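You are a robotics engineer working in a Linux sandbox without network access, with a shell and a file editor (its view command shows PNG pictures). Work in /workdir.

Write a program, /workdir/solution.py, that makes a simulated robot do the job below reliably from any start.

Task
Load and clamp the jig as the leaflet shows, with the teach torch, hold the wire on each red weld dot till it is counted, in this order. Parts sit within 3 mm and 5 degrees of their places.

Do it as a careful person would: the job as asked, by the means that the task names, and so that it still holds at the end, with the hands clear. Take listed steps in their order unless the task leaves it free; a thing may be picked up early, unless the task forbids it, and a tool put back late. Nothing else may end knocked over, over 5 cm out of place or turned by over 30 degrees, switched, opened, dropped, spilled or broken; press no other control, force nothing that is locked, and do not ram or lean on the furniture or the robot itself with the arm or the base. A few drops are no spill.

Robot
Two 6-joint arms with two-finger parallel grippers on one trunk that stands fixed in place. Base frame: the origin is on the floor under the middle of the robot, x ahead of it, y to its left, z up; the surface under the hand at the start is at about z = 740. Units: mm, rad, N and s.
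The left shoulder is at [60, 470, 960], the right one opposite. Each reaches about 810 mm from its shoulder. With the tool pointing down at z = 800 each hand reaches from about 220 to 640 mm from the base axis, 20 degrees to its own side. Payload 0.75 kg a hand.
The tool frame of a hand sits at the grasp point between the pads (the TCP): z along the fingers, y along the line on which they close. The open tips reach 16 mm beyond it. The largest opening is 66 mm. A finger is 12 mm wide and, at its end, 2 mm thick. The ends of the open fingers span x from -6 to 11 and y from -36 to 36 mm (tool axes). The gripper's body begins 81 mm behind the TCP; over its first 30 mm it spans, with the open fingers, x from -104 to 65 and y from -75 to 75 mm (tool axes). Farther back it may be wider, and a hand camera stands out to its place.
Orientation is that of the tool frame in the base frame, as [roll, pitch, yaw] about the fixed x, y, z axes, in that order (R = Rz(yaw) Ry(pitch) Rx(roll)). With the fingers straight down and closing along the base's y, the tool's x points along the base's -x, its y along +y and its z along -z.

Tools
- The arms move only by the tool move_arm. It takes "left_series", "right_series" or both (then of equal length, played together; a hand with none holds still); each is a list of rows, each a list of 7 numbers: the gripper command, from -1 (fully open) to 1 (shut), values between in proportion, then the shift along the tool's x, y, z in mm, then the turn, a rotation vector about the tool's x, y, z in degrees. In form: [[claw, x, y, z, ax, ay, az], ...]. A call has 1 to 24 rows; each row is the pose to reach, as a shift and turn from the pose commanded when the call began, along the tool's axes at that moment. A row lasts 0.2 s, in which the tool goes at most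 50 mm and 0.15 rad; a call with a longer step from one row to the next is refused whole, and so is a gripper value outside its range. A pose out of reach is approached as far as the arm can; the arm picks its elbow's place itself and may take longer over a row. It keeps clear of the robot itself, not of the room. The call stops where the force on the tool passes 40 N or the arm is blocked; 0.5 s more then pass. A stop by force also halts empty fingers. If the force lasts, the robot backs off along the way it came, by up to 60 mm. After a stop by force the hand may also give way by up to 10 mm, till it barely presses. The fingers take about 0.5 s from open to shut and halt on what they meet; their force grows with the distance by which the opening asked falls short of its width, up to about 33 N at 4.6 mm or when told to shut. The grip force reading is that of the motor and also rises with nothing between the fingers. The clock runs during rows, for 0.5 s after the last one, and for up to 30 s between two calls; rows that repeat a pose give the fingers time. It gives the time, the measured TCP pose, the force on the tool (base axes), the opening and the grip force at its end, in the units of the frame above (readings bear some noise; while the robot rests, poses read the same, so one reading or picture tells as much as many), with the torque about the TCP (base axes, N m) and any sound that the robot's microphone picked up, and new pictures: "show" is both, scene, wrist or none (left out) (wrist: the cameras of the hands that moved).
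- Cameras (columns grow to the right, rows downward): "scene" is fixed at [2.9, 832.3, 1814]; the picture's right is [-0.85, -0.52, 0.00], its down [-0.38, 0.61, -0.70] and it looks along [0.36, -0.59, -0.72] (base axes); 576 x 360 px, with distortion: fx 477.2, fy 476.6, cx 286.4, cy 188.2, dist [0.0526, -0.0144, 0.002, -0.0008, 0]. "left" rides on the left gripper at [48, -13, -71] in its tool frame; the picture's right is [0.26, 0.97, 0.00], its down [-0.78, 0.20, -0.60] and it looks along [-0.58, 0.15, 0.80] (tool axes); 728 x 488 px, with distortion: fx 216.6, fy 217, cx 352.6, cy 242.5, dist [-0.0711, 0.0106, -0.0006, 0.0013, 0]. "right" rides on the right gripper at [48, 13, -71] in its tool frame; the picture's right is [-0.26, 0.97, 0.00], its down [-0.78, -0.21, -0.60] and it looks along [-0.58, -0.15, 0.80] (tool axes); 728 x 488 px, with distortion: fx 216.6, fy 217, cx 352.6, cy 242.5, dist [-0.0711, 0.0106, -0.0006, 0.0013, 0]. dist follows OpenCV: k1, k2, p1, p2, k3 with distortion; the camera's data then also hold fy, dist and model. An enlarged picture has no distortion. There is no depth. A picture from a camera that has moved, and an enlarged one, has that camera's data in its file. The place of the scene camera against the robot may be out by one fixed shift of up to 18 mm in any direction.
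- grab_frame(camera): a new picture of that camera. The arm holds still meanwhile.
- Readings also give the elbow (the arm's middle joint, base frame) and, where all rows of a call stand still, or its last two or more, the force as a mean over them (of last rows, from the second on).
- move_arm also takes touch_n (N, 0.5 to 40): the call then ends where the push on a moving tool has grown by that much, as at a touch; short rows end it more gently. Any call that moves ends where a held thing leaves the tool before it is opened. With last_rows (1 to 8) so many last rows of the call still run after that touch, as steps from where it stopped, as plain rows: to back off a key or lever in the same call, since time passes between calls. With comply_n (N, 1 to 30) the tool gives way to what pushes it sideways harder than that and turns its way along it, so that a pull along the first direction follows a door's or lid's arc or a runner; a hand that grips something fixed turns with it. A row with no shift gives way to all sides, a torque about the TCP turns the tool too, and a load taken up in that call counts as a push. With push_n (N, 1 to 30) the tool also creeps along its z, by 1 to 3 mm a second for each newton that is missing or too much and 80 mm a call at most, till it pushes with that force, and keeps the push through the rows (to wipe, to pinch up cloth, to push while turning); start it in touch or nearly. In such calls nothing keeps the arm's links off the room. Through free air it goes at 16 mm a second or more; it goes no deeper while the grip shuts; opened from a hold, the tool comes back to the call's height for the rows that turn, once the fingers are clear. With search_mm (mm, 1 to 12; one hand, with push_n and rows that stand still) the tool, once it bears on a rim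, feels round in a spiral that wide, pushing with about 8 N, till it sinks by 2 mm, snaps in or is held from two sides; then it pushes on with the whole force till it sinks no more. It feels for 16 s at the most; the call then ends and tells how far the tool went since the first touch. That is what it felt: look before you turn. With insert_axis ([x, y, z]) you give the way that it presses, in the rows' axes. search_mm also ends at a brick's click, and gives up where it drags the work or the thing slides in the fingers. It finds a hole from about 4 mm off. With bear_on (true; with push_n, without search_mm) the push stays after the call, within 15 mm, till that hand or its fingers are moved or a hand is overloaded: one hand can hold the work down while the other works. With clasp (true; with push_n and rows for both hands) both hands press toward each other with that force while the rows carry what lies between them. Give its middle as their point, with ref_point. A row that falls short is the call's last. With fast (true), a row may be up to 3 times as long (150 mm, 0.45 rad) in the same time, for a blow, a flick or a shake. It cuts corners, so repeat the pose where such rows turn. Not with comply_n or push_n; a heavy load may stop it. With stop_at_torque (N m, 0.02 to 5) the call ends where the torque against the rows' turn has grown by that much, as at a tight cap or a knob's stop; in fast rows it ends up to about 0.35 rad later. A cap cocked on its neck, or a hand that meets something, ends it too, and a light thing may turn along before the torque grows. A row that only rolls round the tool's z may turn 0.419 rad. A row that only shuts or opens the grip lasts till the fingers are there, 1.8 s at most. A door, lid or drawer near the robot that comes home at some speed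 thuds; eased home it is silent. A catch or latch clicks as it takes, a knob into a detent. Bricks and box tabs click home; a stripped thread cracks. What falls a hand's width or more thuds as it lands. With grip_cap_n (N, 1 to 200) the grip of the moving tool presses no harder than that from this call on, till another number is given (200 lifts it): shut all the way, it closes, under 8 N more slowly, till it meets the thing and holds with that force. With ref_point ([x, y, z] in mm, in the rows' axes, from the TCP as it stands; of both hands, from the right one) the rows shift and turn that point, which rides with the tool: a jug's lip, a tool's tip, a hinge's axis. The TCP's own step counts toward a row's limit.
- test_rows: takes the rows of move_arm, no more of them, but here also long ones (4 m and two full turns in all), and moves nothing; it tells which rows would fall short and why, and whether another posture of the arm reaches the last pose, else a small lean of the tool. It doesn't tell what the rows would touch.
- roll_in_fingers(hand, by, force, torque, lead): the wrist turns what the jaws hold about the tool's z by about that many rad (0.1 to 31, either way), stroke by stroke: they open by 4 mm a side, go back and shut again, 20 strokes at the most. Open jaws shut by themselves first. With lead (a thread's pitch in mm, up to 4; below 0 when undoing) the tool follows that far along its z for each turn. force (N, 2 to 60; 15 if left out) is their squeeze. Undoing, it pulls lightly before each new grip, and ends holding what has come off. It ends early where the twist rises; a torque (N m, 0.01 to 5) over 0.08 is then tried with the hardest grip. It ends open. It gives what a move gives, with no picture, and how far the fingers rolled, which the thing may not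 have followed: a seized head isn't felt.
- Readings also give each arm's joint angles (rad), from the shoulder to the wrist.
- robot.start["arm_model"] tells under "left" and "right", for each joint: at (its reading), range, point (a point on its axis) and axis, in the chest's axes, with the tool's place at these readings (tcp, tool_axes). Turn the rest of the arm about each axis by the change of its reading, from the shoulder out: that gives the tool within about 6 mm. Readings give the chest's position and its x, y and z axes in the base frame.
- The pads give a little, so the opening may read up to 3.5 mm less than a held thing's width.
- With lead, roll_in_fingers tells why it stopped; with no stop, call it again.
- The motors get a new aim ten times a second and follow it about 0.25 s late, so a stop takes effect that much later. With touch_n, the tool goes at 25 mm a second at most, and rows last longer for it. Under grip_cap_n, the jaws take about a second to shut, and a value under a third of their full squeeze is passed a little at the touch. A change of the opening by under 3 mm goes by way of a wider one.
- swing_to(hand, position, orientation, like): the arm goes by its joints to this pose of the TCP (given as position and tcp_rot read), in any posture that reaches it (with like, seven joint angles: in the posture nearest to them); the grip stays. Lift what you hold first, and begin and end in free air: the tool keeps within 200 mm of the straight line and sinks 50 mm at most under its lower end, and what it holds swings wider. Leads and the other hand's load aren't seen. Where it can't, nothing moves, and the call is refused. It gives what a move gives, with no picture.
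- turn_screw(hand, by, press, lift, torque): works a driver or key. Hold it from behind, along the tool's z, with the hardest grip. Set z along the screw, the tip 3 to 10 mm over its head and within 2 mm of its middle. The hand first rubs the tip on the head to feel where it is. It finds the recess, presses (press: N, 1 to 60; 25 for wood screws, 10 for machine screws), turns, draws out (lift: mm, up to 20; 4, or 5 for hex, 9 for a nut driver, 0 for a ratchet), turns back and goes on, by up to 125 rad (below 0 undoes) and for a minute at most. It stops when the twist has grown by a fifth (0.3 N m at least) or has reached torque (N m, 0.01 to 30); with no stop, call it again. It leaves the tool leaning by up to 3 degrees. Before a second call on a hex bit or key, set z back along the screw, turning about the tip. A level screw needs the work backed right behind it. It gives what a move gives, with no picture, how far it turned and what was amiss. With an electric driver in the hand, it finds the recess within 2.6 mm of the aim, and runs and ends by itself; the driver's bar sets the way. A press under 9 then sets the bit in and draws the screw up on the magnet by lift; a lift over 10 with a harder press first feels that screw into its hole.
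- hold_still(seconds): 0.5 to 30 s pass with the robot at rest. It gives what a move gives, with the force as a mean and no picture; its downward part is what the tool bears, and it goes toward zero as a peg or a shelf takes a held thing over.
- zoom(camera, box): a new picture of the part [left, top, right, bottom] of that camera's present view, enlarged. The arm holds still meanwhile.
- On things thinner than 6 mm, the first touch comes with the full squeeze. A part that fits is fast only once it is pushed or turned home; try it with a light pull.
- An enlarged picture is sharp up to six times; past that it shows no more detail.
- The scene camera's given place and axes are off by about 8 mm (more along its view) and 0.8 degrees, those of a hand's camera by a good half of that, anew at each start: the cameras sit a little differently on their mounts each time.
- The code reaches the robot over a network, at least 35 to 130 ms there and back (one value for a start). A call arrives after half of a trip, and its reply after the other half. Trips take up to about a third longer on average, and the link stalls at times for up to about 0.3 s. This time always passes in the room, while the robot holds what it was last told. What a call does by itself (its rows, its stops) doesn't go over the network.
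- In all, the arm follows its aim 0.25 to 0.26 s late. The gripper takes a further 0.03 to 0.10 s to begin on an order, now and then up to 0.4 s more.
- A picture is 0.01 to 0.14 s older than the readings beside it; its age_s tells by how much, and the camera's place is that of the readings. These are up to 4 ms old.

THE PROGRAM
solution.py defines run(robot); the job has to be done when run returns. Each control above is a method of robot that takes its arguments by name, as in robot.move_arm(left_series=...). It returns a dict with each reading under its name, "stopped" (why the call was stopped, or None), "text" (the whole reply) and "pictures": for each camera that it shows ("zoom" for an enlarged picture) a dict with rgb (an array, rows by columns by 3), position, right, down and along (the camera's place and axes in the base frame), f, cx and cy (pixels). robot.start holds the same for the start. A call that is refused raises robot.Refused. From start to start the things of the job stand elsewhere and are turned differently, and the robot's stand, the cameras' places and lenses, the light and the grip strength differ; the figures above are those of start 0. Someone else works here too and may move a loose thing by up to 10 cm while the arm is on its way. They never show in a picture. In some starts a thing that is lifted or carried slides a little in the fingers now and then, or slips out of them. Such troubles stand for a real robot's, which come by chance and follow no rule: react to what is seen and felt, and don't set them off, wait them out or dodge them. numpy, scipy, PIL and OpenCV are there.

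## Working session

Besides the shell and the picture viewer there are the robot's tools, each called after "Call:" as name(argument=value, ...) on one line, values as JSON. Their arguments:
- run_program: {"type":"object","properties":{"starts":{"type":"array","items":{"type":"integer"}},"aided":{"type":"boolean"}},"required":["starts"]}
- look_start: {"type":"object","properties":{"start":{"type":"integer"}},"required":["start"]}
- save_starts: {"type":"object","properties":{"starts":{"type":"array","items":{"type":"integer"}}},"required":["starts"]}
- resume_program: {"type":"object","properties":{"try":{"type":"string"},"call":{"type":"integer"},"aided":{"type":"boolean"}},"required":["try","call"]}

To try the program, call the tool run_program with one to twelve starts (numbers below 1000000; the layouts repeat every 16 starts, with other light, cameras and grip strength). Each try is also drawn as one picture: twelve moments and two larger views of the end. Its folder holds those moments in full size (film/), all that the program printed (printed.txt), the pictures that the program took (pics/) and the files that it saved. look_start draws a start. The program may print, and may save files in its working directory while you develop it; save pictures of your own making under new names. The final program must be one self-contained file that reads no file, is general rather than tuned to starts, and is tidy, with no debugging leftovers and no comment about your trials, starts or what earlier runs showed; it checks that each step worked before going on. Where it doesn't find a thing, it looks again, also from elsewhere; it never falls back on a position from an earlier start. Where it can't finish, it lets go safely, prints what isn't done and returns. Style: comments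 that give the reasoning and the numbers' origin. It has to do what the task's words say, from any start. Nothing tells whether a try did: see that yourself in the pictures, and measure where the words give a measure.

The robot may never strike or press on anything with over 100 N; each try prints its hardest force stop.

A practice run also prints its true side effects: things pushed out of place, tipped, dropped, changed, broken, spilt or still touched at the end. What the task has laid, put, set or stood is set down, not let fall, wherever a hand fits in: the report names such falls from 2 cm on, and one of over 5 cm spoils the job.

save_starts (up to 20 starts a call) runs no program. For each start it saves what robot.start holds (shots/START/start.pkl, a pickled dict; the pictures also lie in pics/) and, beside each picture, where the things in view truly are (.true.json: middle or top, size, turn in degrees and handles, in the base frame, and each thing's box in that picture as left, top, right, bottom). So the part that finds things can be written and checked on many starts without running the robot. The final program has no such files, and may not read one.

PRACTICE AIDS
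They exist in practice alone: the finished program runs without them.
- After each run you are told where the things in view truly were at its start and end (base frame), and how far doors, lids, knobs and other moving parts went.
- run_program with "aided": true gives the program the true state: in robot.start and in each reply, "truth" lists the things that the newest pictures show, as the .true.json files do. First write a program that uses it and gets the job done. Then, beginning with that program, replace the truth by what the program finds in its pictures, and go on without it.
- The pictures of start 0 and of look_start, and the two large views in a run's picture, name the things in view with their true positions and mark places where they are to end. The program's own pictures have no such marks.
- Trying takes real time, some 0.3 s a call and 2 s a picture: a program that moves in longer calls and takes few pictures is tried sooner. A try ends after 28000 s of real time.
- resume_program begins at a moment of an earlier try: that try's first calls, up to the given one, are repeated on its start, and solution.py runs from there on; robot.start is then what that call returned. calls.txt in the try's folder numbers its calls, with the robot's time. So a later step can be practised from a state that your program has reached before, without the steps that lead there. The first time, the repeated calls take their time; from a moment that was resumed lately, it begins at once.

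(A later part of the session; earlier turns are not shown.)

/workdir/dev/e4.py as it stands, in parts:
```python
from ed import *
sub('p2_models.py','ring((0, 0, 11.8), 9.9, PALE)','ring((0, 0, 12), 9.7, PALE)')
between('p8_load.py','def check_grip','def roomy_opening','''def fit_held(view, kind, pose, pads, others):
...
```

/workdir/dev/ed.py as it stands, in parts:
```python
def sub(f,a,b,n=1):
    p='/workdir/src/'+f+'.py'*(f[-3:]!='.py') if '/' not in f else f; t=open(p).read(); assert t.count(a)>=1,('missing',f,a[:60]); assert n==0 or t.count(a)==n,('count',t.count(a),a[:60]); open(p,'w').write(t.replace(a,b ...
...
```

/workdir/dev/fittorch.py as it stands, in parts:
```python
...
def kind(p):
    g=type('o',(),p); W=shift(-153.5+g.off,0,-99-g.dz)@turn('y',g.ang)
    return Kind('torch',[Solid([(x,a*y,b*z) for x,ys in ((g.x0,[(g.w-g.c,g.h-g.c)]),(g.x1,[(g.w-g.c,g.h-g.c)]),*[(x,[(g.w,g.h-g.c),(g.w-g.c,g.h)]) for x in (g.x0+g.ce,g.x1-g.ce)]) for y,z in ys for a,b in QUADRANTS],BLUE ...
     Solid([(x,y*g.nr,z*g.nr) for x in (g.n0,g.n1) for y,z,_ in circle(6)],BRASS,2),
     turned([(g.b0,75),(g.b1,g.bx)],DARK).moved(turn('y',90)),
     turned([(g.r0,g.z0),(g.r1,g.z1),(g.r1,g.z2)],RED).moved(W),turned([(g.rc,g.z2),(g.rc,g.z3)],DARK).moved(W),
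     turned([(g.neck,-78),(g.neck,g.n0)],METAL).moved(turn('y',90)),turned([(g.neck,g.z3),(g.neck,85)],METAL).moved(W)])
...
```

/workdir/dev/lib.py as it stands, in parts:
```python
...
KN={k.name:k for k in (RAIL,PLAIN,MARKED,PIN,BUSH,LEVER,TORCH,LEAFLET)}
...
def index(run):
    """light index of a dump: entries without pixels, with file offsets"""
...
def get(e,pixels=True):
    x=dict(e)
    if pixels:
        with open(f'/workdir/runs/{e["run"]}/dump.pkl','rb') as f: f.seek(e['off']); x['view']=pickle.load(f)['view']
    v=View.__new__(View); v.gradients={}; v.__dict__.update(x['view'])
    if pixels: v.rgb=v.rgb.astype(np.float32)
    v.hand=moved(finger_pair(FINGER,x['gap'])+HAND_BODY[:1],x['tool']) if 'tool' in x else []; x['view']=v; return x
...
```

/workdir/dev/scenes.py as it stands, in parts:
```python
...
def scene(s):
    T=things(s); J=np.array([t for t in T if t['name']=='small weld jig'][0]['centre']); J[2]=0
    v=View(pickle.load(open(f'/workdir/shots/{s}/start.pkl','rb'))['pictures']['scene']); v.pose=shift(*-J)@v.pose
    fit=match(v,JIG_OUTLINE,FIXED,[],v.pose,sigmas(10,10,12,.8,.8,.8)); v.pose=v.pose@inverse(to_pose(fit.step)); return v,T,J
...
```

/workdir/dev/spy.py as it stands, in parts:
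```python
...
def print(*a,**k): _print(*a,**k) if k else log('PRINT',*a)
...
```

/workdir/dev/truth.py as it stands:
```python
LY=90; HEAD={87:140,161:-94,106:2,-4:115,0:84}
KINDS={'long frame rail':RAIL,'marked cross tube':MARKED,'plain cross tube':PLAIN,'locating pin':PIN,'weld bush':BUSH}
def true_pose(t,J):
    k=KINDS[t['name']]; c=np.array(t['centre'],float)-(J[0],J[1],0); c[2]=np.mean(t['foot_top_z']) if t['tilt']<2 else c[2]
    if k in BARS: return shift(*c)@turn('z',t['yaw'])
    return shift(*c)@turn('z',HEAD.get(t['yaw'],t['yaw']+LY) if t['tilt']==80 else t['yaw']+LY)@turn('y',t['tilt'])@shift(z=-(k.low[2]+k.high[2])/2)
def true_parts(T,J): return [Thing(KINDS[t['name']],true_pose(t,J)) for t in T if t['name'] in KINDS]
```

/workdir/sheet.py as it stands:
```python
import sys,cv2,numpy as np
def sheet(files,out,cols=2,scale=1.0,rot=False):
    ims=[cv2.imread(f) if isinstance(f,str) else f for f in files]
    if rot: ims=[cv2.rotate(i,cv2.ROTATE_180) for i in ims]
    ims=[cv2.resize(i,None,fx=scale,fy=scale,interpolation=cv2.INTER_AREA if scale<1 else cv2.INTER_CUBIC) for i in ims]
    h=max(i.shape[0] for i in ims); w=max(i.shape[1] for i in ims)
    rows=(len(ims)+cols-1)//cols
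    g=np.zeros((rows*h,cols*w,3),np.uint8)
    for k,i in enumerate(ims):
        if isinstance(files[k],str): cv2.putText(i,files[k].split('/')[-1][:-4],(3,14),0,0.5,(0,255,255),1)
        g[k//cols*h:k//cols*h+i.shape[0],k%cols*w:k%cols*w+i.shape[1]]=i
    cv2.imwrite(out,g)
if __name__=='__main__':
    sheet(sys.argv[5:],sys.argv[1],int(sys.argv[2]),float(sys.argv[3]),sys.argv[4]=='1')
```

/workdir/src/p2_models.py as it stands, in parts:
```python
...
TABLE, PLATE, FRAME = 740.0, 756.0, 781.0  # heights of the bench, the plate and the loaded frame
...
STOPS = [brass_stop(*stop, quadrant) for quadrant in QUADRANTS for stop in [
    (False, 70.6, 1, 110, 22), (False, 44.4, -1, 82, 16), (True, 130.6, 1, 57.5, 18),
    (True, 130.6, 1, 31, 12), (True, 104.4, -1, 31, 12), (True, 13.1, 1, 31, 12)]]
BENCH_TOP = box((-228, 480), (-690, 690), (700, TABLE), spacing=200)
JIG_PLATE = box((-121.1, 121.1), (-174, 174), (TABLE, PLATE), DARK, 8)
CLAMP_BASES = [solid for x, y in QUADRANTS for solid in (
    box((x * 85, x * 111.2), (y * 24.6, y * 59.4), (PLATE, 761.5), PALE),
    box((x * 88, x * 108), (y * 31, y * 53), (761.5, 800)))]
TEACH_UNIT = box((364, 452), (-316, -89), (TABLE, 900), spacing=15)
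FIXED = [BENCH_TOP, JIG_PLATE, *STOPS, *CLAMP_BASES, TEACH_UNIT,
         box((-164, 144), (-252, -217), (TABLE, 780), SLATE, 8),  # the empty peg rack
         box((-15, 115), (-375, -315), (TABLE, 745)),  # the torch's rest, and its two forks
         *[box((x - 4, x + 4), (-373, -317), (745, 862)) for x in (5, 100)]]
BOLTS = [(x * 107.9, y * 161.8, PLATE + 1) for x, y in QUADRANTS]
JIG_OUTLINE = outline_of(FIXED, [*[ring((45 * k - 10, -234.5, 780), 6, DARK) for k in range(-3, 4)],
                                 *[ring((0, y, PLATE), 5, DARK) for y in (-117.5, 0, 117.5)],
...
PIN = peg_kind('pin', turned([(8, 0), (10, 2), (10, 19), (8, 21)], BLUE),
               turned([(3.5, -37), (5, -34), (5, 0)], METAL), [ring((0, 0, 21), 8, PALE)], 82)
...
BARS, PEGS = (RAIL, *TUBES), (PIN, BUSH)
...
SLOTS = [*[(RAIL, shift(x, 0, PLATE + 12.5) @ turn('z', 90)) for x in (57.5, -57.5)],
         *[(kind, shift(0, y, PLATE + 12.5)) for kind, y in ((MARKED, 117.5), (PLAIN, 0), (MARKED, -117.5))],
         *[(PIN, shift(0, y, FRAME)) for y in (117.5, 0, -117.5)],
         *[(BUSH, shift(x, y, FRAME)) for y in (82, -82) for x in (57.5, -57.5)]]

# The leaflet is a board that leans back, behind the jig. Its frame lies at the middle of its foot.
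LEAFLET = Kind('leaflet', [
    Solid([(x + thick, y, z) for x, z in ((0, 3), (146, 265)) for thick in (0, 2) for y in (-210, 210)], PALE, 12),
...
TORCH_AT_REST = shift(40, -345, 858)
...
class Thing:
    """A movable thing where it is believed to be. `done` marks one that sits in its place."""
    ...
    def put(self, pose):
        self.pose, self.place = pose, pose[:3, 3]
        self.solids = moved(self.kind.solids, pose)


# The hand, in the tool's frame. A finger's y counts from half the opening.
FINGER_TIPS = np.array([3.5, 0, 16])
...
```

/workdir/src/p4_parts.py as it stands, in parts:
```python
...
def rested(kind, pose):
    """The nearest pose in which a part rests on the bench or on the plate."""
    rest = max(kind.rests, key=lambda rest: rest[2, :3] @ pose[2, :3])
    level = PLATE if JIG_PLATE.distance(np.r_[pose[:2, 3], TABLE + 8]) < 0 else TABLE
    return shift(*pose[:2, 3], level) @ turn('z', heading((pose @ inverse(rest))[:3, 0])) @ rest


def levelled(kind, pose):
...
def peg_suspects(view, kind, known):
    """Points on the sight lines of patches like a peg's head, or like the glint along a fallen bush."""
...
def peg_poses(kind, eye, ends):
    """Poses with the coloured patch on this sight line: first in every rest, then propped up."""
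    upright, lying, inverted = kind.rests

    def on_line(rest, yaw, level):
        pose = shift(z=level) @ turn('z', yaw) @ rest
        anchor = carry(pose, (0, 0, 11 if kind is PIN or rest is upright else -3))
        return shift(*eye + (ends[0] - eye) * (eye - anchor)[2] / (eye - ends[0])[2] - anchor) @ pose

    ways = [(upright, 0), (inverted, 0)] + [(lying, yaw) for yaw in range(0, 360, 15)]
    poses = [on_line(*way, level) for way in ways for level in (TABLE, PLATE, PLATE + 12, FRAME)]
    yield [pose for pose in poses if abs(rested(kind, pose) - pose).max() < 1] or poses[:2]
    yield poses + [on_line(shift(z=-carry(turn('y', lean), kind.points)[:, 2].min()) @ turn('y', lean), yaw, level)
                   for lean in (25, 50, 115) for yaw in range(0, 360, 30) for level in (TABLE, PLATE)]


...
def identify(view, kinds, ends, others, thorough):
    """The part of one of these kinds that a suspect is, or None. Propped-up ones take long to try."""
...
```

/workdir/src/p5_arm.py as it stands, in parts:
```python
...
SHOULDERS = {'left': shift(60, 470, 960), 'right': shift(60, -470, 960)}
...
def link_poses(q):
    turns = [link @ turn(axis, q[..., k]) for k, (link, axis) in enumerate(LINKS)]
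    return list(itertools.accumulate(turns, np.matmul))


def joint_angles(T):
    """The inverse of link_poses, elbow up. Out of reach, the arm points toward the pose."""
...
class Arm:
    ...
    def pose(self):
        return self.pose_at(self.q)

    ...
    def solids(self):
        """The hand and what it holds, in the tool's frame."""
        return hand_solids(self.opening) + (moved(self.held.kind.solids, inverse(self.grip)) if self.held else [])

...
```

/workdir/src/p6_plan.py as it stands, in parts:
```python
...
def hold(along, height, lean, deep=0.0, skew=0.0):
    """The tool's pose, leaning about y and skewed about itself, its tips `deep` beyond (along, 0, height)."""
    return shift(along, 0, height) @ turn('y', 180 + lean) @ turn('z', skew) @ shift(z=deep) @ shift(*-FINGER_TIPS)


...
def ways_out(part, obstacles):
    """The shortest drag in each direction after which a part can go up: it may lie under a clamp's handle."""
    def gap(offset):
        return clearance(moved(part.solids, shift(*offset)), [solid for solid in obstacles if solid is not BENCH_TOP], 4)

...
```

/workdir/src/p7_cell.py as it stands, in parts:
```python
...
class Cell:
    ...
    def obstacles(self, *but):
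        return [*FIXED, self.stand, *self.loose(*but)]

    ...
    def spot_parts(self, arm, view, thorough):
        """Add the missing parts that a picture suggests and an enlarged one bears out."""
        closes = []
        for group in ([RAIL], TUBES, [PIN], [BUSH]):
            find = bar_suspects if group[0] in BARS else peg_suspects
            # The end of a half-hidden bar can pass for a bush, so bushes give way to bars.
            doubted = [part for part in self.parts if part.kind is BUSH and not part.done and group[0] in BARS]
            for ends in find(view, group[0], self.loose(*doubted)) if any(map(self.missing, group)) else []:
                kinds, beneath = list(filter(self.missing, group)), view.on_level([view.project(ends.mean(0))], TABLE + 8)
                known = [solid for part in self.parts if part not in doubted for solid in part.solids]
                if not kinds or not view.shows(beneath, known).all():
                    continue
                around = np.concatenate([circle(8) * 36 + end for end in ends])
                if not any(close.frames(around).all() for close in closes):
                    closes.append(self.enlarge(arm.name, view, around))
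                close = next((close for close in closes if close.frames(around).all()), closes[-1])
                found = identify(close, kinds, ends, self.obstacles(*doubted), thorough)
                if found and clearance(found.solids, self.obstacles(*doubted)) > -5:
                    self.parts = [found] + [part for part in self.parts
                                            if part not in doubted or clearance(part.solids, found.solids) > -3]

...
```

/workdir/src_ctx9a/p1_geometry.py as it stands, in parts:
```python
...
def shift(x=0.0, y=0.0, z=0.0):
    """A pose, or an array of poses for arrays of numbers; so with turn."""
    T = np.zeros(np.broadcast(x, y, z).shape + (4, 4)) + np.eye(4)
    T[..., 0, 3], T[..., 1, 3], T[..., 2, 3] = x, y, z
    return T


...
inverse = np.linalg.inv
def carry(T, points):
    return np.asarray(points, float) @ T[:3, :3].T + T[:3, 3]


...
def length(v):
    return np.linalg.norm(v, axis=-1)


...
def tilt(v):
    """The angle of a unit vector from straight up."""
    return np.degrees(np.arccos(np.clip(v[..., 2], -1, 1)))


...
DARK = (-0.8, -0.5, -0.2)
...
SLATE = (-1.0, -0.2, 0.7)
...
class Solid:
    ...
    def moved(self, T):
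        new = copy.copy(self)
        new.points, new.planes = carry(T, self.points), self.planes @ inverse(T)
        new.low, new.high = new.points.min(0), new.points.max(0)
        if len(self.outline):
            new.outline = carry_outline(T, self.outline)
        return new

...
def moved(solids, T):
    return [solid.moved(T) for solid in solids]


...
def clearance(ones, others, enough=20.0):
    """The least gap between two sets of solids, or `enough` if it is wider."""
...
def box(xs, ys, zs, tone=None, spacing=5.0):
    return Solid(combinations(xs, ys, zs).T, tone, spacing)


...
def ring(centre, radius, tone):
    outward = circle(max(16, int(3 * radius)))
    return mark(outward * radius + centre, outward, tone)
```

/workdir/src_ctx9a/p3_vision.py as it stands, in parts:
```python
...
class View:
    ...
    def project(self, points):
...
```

```bash
cd /workdir/dev; export OMP_NUM_THREADS=1 OPENBLAS_NUM_THREADS=1; cat scenes.py; cat > r1.py <<'E'
from scenes import *
for s in range(16):
    v,T,J=scene(s)
    print(s,[(t['name'][-4:],(np.array(t['centre'])-(J[0],J[1],0)).round().astype(int).tolist(),t['tilt'],t['foot_top_z']) for t in T if t['name'] in ('locating pin','weld bush') and (t['foot_top_z'][0]>742 or abs(t['centre'][1]-J[1]+234.5)<22 and abs(t['centre'][0]-J[0]+10)<160)], sum(t['name'] in KINDS for t in T))
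E
python r1.py; grep -i "pin" /workdir/runs/018_start116/*.txt | head -0; ls /workdir/runs/018_start116
```

```text
import sys; sys.path.insert(0,'/workdir/dev')
from lib import *
from layouts import things
def scene(s):
    T=things(s); J=np.array([t for t in T if t['name']=='small weld jig'][0]['centre']); J[2]=0
    v=View(pickle.load(open(f'/workdir/shots/{s}/start.pkl','rb'))['pictures']['scene']); v.pose=shift(*-J)@v.pose
    fit=match(v,JIG_OUTLINE,FIXED,[],v.pose,sigmas(10,10,12,.8,.8,.8)); v.pose=v.pose@inverse(to_pose(fit.step)); return v,T,J
if __name__=='__main__':
    ims=[]
    for s in range(16):
        v,T,J=scene(s); print(s,[(t['name'],np.array(t['centre'])-J,t['yaw'],t['size']) for t in T if t['name'] not in KINDS and 'clamp' not in t['name'] and 'jig' not in t['name'] and 'torch' not in t['name']])
        xs,ys=np.arange(520,-320,-3.),np.arange(760,-700,-3.); im=np.ascontiguousarray(from_above(v,740,xs,ys)[0][...,::-1].astype(np.uint8))
        P=lambda x,y:(int((760-y)/3),int((520-x)/3))
        cv2.line(im,P(225,450),P(245,20),(0,0,255)); cv2.line(im,P(370,-90),P(370,-315),(0,0,255)); cv2.line(im,P(-215,700),P(-215,-700),(0,255,0)); cv2.putText(im,str(s),(3,14),0,.5,(0,255,255)); ims.append(im)
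    sheet(ims,'/workdir/v/a.png',4)
0 [('bush', [-75, -46, 774], 0, [756.0, 792.0]), ('bush', [-53, -87, 774], 0, [756.0, 792.0])] 12
1 [('bush', [45, -28, 774], 0, [756.0, 792.0]), ('bush', [-53, -55, 774], 0, [756.0, 792.0]), ('bush', [6, 40, 765], 80, [750.0, 779.0])] 11
2 [('bush', [63, -37, 774], 0, [756.0, 792.0])] 12
3 [('bush', [-25, -60, 774], 0, [756.0, 792.0])] 12
4 [('bush', [-41, 1, 774], 0, [756.0, 792.0]), (' pin', [35, -235, 772], 0, [743.0, 801.0])] 12
5 [('bush', [-91, 110, 774], 0, [756.0, 792.0]), ('bush', [-65, -146, 774], 0, [756.0, 792.0])] 12
6 [('bush', [16, 18, 774], 0, [756.0, 792.0]), ('bush', [-13, -65, 774], 0, [756.0, 792.0]), ('bush', [-1, -125, 774], 0, [756.0, 792.0]), ('bush', [-60, -85, 774], 0, [756.0, 792.0])] 12
7 [('bush', [-9, -35, 774], 0, [756.0, 792.0]), ('bush', [77, -37, 774], 0, [756.0, 792.0])] 12
8 [('bush', [5, -111, 774], 0, [756.0, 792.0]), ('bush', [77, -12, 774], 0, [756.0, 792.0])] 12
9 [('bush', [12, 12, 774], 0, [756.0, 792.0]), ('bush', [-97, -78, 774], 0, [756.0, 792.0])] 12
10 [('bush', [53, -104, 774], 0, [756.0, 792.0]), ('bush', [56, -56, 774], 0, [756.0, 792.0]), ('bush', [65, 81, 774], 0, [756.0, 792.0])] 12
11 [('bush', [84, 18, 774], 0, [756.0, 792.0])] 12
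12 [('bush', [-20, -66, 774], 0, [756.0, 792.0]), ('bush', [29, -80, 774], 0, [756.0, 792.0]), ('bush', [-88, 77, 774], 0, [756.0, 792.0])] 12
13 [('bush', [76, -147, 774], 0, [756.0, 792.0])] 12
14 [('bush', [36, -7, 774], 0, [756.0, 792.0]), ('bush', [110, 7, 774], 0, [756.0, 792.0])] 12
15 [('bush', [28, -65, 774], 0, [756.0, 792.0]), ('bush', [-55, 14, 774], 0, [756.0, 792.0])] 12
calls.txt
dump.pkl
film
film.png
index.pkl
joints.pkl
log.txt
pics
printed.txt
solution.py
```

```bash
cd /workdir/dev; export OMP_NUM_THREADS=1 OPENBLAS_NUM_THREADS=1; cat ed.py; cp -r ../src ../src_ctx10a; python - <<'E'
from ed import *
sub('p2_models','''FIXED = [BENCH_TOP, JIG_PLATE, *STOPS, *CLAMP_BASES, TEACH_UNIT,
         box((-164, 144), (-252, -217), (TABLE, 780), SLATE, 8),  # the empty peg rack
''','''RACK = box((-164, 144), (-252, -217), (TABLE, 780), SLATE, 8)
RACK_HOLES = [(45 * k - 10, -234.5, 780) for k in range(-3, 4)]
FIXED = [BENCH_TOP, JIG_PLATE, *STOPS, *CLAMP_BASES, TEACH_UNIT, RACK,
''')
sub('p2_models','''[*[ring((45 * k - 10, -234.5, 780), 6, DARK) for k in range(-3, 4)],''','''[*[ring(hole, 6, DARK) for hole in RACK_HOLES],''')
sub('p2_models','''for x in (57.5, -57.5)]]

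# The leaflet''','''for x in (57.5, -57.5)]]
PEG_HOLES = np.array(RACK_HOLES + [slot[:3, 3] for kind, slot in SLOTS if kind in PEGS])

# The leaflet''')
sub('p2_models','''        self.solids = moved(self.kind.solids, pose)
''','''        self.solids = moved(self.kind.solids, pose)
        # An upright peg's stem may be down a hole, and the solids around it have no holes.
        self.bulk = self.solids[:1] if self.kind in PEGS and pose[2, 2] > 0.9 else self.solids
''')
sub('p4_parts','''    """The nearest pose in which a part rests on the bench or on the plate."""''','''    """The nearest pose in which a part rests on the bench or on the plate, or hangs in a hole."""''')
sub('p4_parts','''< 0 else TABLE
''','''< 0 else TABLE
    if kind in PEGS and rest is kind.rests[0] and length(PEG_HOLES[:, :2] - pose[:2, 3]).min() < 8:
        level = FRAME + kind.low[2]
''')
sub('p4_parts','''for level in (TABLE, PLATE, PLATE + 12, FRAME)]''','''for level in (TABLE, PLATE, PLATE + 12, FRAME)]
    poses.append(on_line(upright, 0, FRAME + kind.low[2]))''')
sub('p6_plan','''clearance(moved(part.solids, shift(*offset)), [solid''','''clearance(moved(part.bulk, shift(*offset)), [solid''')
sub('p7_cell','''clearance(found.solids, self.obstacles(*doubted))''','''clearance(found.bulk, self.obstacles(*doubted))''')
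E
cat > r2.py <<'E'
from lib import *
run='018_start116'
for e in index(run):
    if e['tag']=='zoom' and e['side']!='scene':
        d=get(e,False); u=d['view'].project(np.array([35,-234.5,790.]))
        if length(u-(364,244))<100:
            d=get(e); v=d['view']; th=[Thing(KN[n],p) for n,p in d['things']]; so=FIXED+sum([t.solids for t in th],[])
            w=get([x for x in index(run) if x['tag']!='zoom' and x['n']<=e['n']][-1])['view']
            S=[s for s in peg_suspects(w,PIN,sum([t.solids for t in th],[])) if length(s[0,:2]-(35,-234))<40]
            f=identify(v,[PIN],S[0],so,False) if S else None
            print(e['n'],S,f and (f.place,tilt(f.pose[:3,2]),clearance(f.bulk,so),ways_out(f,so)[:,:3,3]))
E
python r2.py
```

```text
def sub(f,a,b,n=1):
    p='/workdir/src/'+f+'.py'*(f[-3:]!='.py') if '/' not in f else f; t=open(p).read(); assert t.count(a)>=1,('missing',f,a[:60]); assert n==0 or t.count(a)==n,('count',t.count(a),a[:60]); open(p,'w').write(t.replace(a,b))
def between(f,a,b,new):
    p='/workdir/src/'+f+'.py'*(f[-3:]!='.py') if '/' not in f else f; t=open(p).read(); i=t.index(a); j=t.index(b,i) if b else len(t); open(p,'w').write(t[:i]+new+t[j:])
24 [array([[  38., -262.,  765.]])] (array([  34.45, -233.75,  781.  ]), np.float64(0.0), np.float64(1.0), array([[0., 0., 0.]]))
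28 [array([[  38., -222.,  765.]])] (array([  34.74, -234.56,  781.  ]), np.float64(0.0), np.float64(1.0), array([[0., 0., 0.]]))
39 [array([[  20., -242.,  765.]])] (array([  35.74, -234.06,  781.  ]), np.float64(0.0), np.float64(1.0), array([[0., 0., 0.]]))
44 [array([[  38., -262.,  765.]])] (array([  34.77, -233.9 ,  781.  ]), np.float64(0.0), np.float64(1.0), array([[0., 0., 0.]]))
47 [array([[  26., -272.,  765.]])] (array([  35.28, -233.68,  781.  ]), np.float64(0.0), np.float64(1.0), array([[0., 0., 0.]]))
50 [array([[  58., -226.,  765.]])] (array([  33.24, -234.58,  781.  ]), np.float64(0.0), np.float64(1.0), array([[0., 0., 0.]]))
69 [] None
72 [] None
92 [array([[   6., -232.,  765.]])] (array([  35.91, -234.7 ,  781.  ]), np.float64(0.0), np.float64(1.0), array([[0., 0., 0.]]))
405 [array([[  38., -224.,  765.]])] (array([  34.59, -235.08,  781.  ]), np.float64(0.0), np.float64(1.0), array([[0., 0., 0.]]))
413 [array([[  18., -242.,  765.]])] (array([  35.16, -234.21,  781.  ]), np.float64(0.0), np.float64(1.0), array([[0., 0., 0.]]))
418 [array([[  38., -262.,  765.]])] (array([  34.76, -233.68,  781.  ]), np.float64(0.0), np.float64(1.0), array([[0., 0., 0.]]))
421 [] None
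443 [] None
446 [] None
466 [array([[   6., -230.,  765.]])] (array([  35.39, -234.59,  781.  ]), np.float64(0.0), np.float64(1.0), array([[0., 0., 0.]]))
486 [array([[  36., -242.,  765.]])] (array([  34.54, -234.33,  781.  ]), np.float64(0.0), np.float64(1.0), array([[0., 0., 0.]]))
```

```bash
cd /workdir; grep -h "PRINT" runs/01[2-8]*/log.txt | sed 's/^\[[^]]*\]//' | sort | uniq -c | sort -rn | cut -c1-170; grep -l "slipped" runs/*/log.txt
```

```text
     17  PRINT Trying again: the bush is not where it was.
     12  PRINT The jig is loaded and clamped, and all four dots are counted.
     10  PRINT Trying again: the rail is not where it was.
      8  PRINT Trying again: the teach unit shows no count.
      8  PRINT Trying again: no hand can get at a bush.
      7  PRINT Not done: loading the jig, shutting the clamps, teaching the weld dots.
      5  PRINT Trying again: the marked tube is not where it was.
      5  PRINT Trying again: no hand can get at a pin.
      4  PRINT Trying again: a clamp's handle is not seen.
      2  PRINT Trying again: the right hand does not get to where it is sent.
      2  PRINT Trying again: the left hand does not get to where it is sent.
      2  PRINT Trying again: the fingers shut to 0 mm instead of 20.
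      2  PRINT Stopped: a marked tube is not loaded: it does not come to sit right.
      1  PRINT Trying again: the right arm does not get through: None.
      1  PRINT Trying again: the rail slipped out of the fingers.
      1  PRINT Trying again: the plain tube is not where it was.
      1  PRINT Stopped: the right arm does not get through: stopped in row 6 (right hand): the force on the tool passed its limit at 40 N (the readings are from after the
      1  PRINT Stopped: only 1 dots are counted.
      1  PRINT Stopped: no picture shows the next pin.
      1  PRINT Stopped: no picture shows the next marked tube.
      1  PRINT Stopped: a rail is not loaded: the right hand does not get to where it is sent.
      1  PRINT Stopped: a rail is not loaded: the rail is not where it was.
      1  PRINT Stopped: a pin is not loaded: no hand can get at a pin.
      1  PRINT Not done: teaching the weld dots.
      1  PRINT Not done: putting the torch back.
runs/013_start25/log.txt
```

```bash
cd /workdir/dev; export OMP_NUM_THREADS=1 OPENBLAS_NUM_THREADS=1; ./lg 018_start129 | tail -14 | cut -c1-250; cat > r3.py <<'E'
from lib import *
for J in [(480,-40),(530,-190),(480,-140),(430,-90),(530,-90),(480,60),(430,110),(480,-240),(430,-190)]:
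    sh=shift(-J[0],-J[1])@SHOULDERS['right']
    for lean in (0,14):
        g=hold(0,-4,lean)
        Q=[joint_angles(inverse(sh)@shift(*w)@TORCH_AT_REST@g) for w in ((0, -120, 200), (80, -60, 130), (0, 0, 35))]
        P=[(sh@link_poses(Q[2]+d)[-1]@inverse(g)) for d in ((-13,-18,0,0,0,0),(-6,0,-15,0,0,0))]
        print(J,lean,*[q[:3].round() for q in Q],'boot',*[(carry(p,(103,0,0))-carry(TORCH_AT_REST,(103,0,0))).round() for p in P])
E
python r3.py
```

```text
853 grip c(0.79 0.3) 0.71/2 mv 3.7 [-27 -18.6 906.4] 
854 wire [172.1 0 86.5] [171 .5 83.5] 0.72/73
859 count s 3 [-1.6 -.9 -3.5]
863 grip c(0.82 0.1) 0.71/110 mv 2.9 [-17.3 -22.3 913.3] 
864 wire [171.2 .8 90.1] [171.3 -.4 87.9] 0.69/72
869 count s 4 [1.9 -.4 -3.9]
873 !! stopped in row 4 (right hand): the force on the tool passed its limit at 40 N 
874 !! stopped in row 5 (right hand): the force on the tool passed its limit at 40 N 
875 !! stopped in row 6 (right hand): the force on the tool passed its limit at 40 N 
876 !! stopped in row 6 (right hand): the force on the tool passed its limit at 40 N 
876 PRINT Stopped: the right arm does not get through: stopped in row 6 (right hand): the force on the tool passed its limit at 40 N (the readings are from after the stop); the commanded pose is now the measured one.
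881 PRINT Not done: putting the torch back.
881 END 1473.8 [41 22 13 5 3 1 1] 163 423 MB

(480, -40) 0 [-4. 23. 57.] [ 3. 44. 33.] [10. 27. 82.] boot [  -2. -129.  214.] [ 73. -54. 144.]
(480, -40) 14 [-4. 40. 29.] [ 2. 50. 26.] [ 9. 37. 65.] boot [  -2. -128.  214.] [ 64. -56. 132.]
(530, -190) 0 [-20.  42.  26.] [-12.  50.  26.] [-7. 36. 66.] boot [ -39. -133.  229.] [ 46. -77. 146.]
(530, -190) 14 [-18.  45.  26.] [-11.  52.  26.] [-7. 51. 41.] boot [ -39. -133.  229.] [ 32. -73. 132.]
(480, -140) 0 [-16.  27.  49.] [-8. 46. 29.] [-2. 25. 85.] boot [ -24. -125.  212.] [ 63. -68. 144.]
(480, -140) 14 [-15.  42.  26.] [-7. 50. 26.] [-2. 36. 68.] boot [ -24. -125.  212.] [ 54. -67. 132.]
(430, -90) 0 [-12.  13.  72.] [-3. 28. 61.] [ 5. 17. 98.] boot [ -10. -116.  197.] [ 76. -55. 143.]
(430, -90) 14 [-10.  24.  55.] [-3. 44. 34.] [ 4. 26. 84.] boot [ -10. -116.  197.] [ 70. -56. 130.]
(530, -90) 0 [-9. 41. 26.] [-2. 49. 26.] [ 4. 35. 67.] boot [ -17. -137.  228.] [ 59. -66. 146.]
(530, -90) 14 [-9. 44. 26.] [-2. 52. 26.] [ 4. 50. 43.] boot [ -17. -137.  228.] [ 44. -66. 132.]
(480, 60) 0 [ 8. 23. 55.] [13. 48. 26.] [22. 32. 73.] boot [  19. -133.  221.] [ 76. -43. 144.]
(480, 60) 14 [ 7. 41. 26.] [12. 51. 26.] [20. 44. 54.] boot [  19. -132.  221.] [ 66. -48. 132.]
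(430, 110) 0 [16. 14. 69.] [20. 36. 47.] [30. 27. 81.] boot [  33. -123.  212.] [ 83. -28. 142.]
(430, 110) 14 [14. 26. 53.] [18. 49. 26.] [27. 37. 65.] boot [  33. -123.  213.] [ 76. -34. 131.]
(480, -240) 0 [-27.  41.  26.] [-18.  49.  26.] [-14.  28.  80.] boot [ -47. -120.  216.] [ 47. -81. 144.]
(480, -240) 14 [-25.  43.  26.] [-16.  51.  26.] [-13.  39.  63.] boot [ -47. -120.  216.] [ 39. -76. 132.]
(430, -190) 0 [-24.  20.  61.] [-14.  32.  55.] [-9. 17. 97.] boot [ -32. -112.  198.] [ 62. -72. 143.]
(430, -190) 14 [-22.  33.  41.] [-13.  49.  26.] [-8. 27. 83.] boot [ -32. -112.  198.] [ 57. -70. 131.]
```

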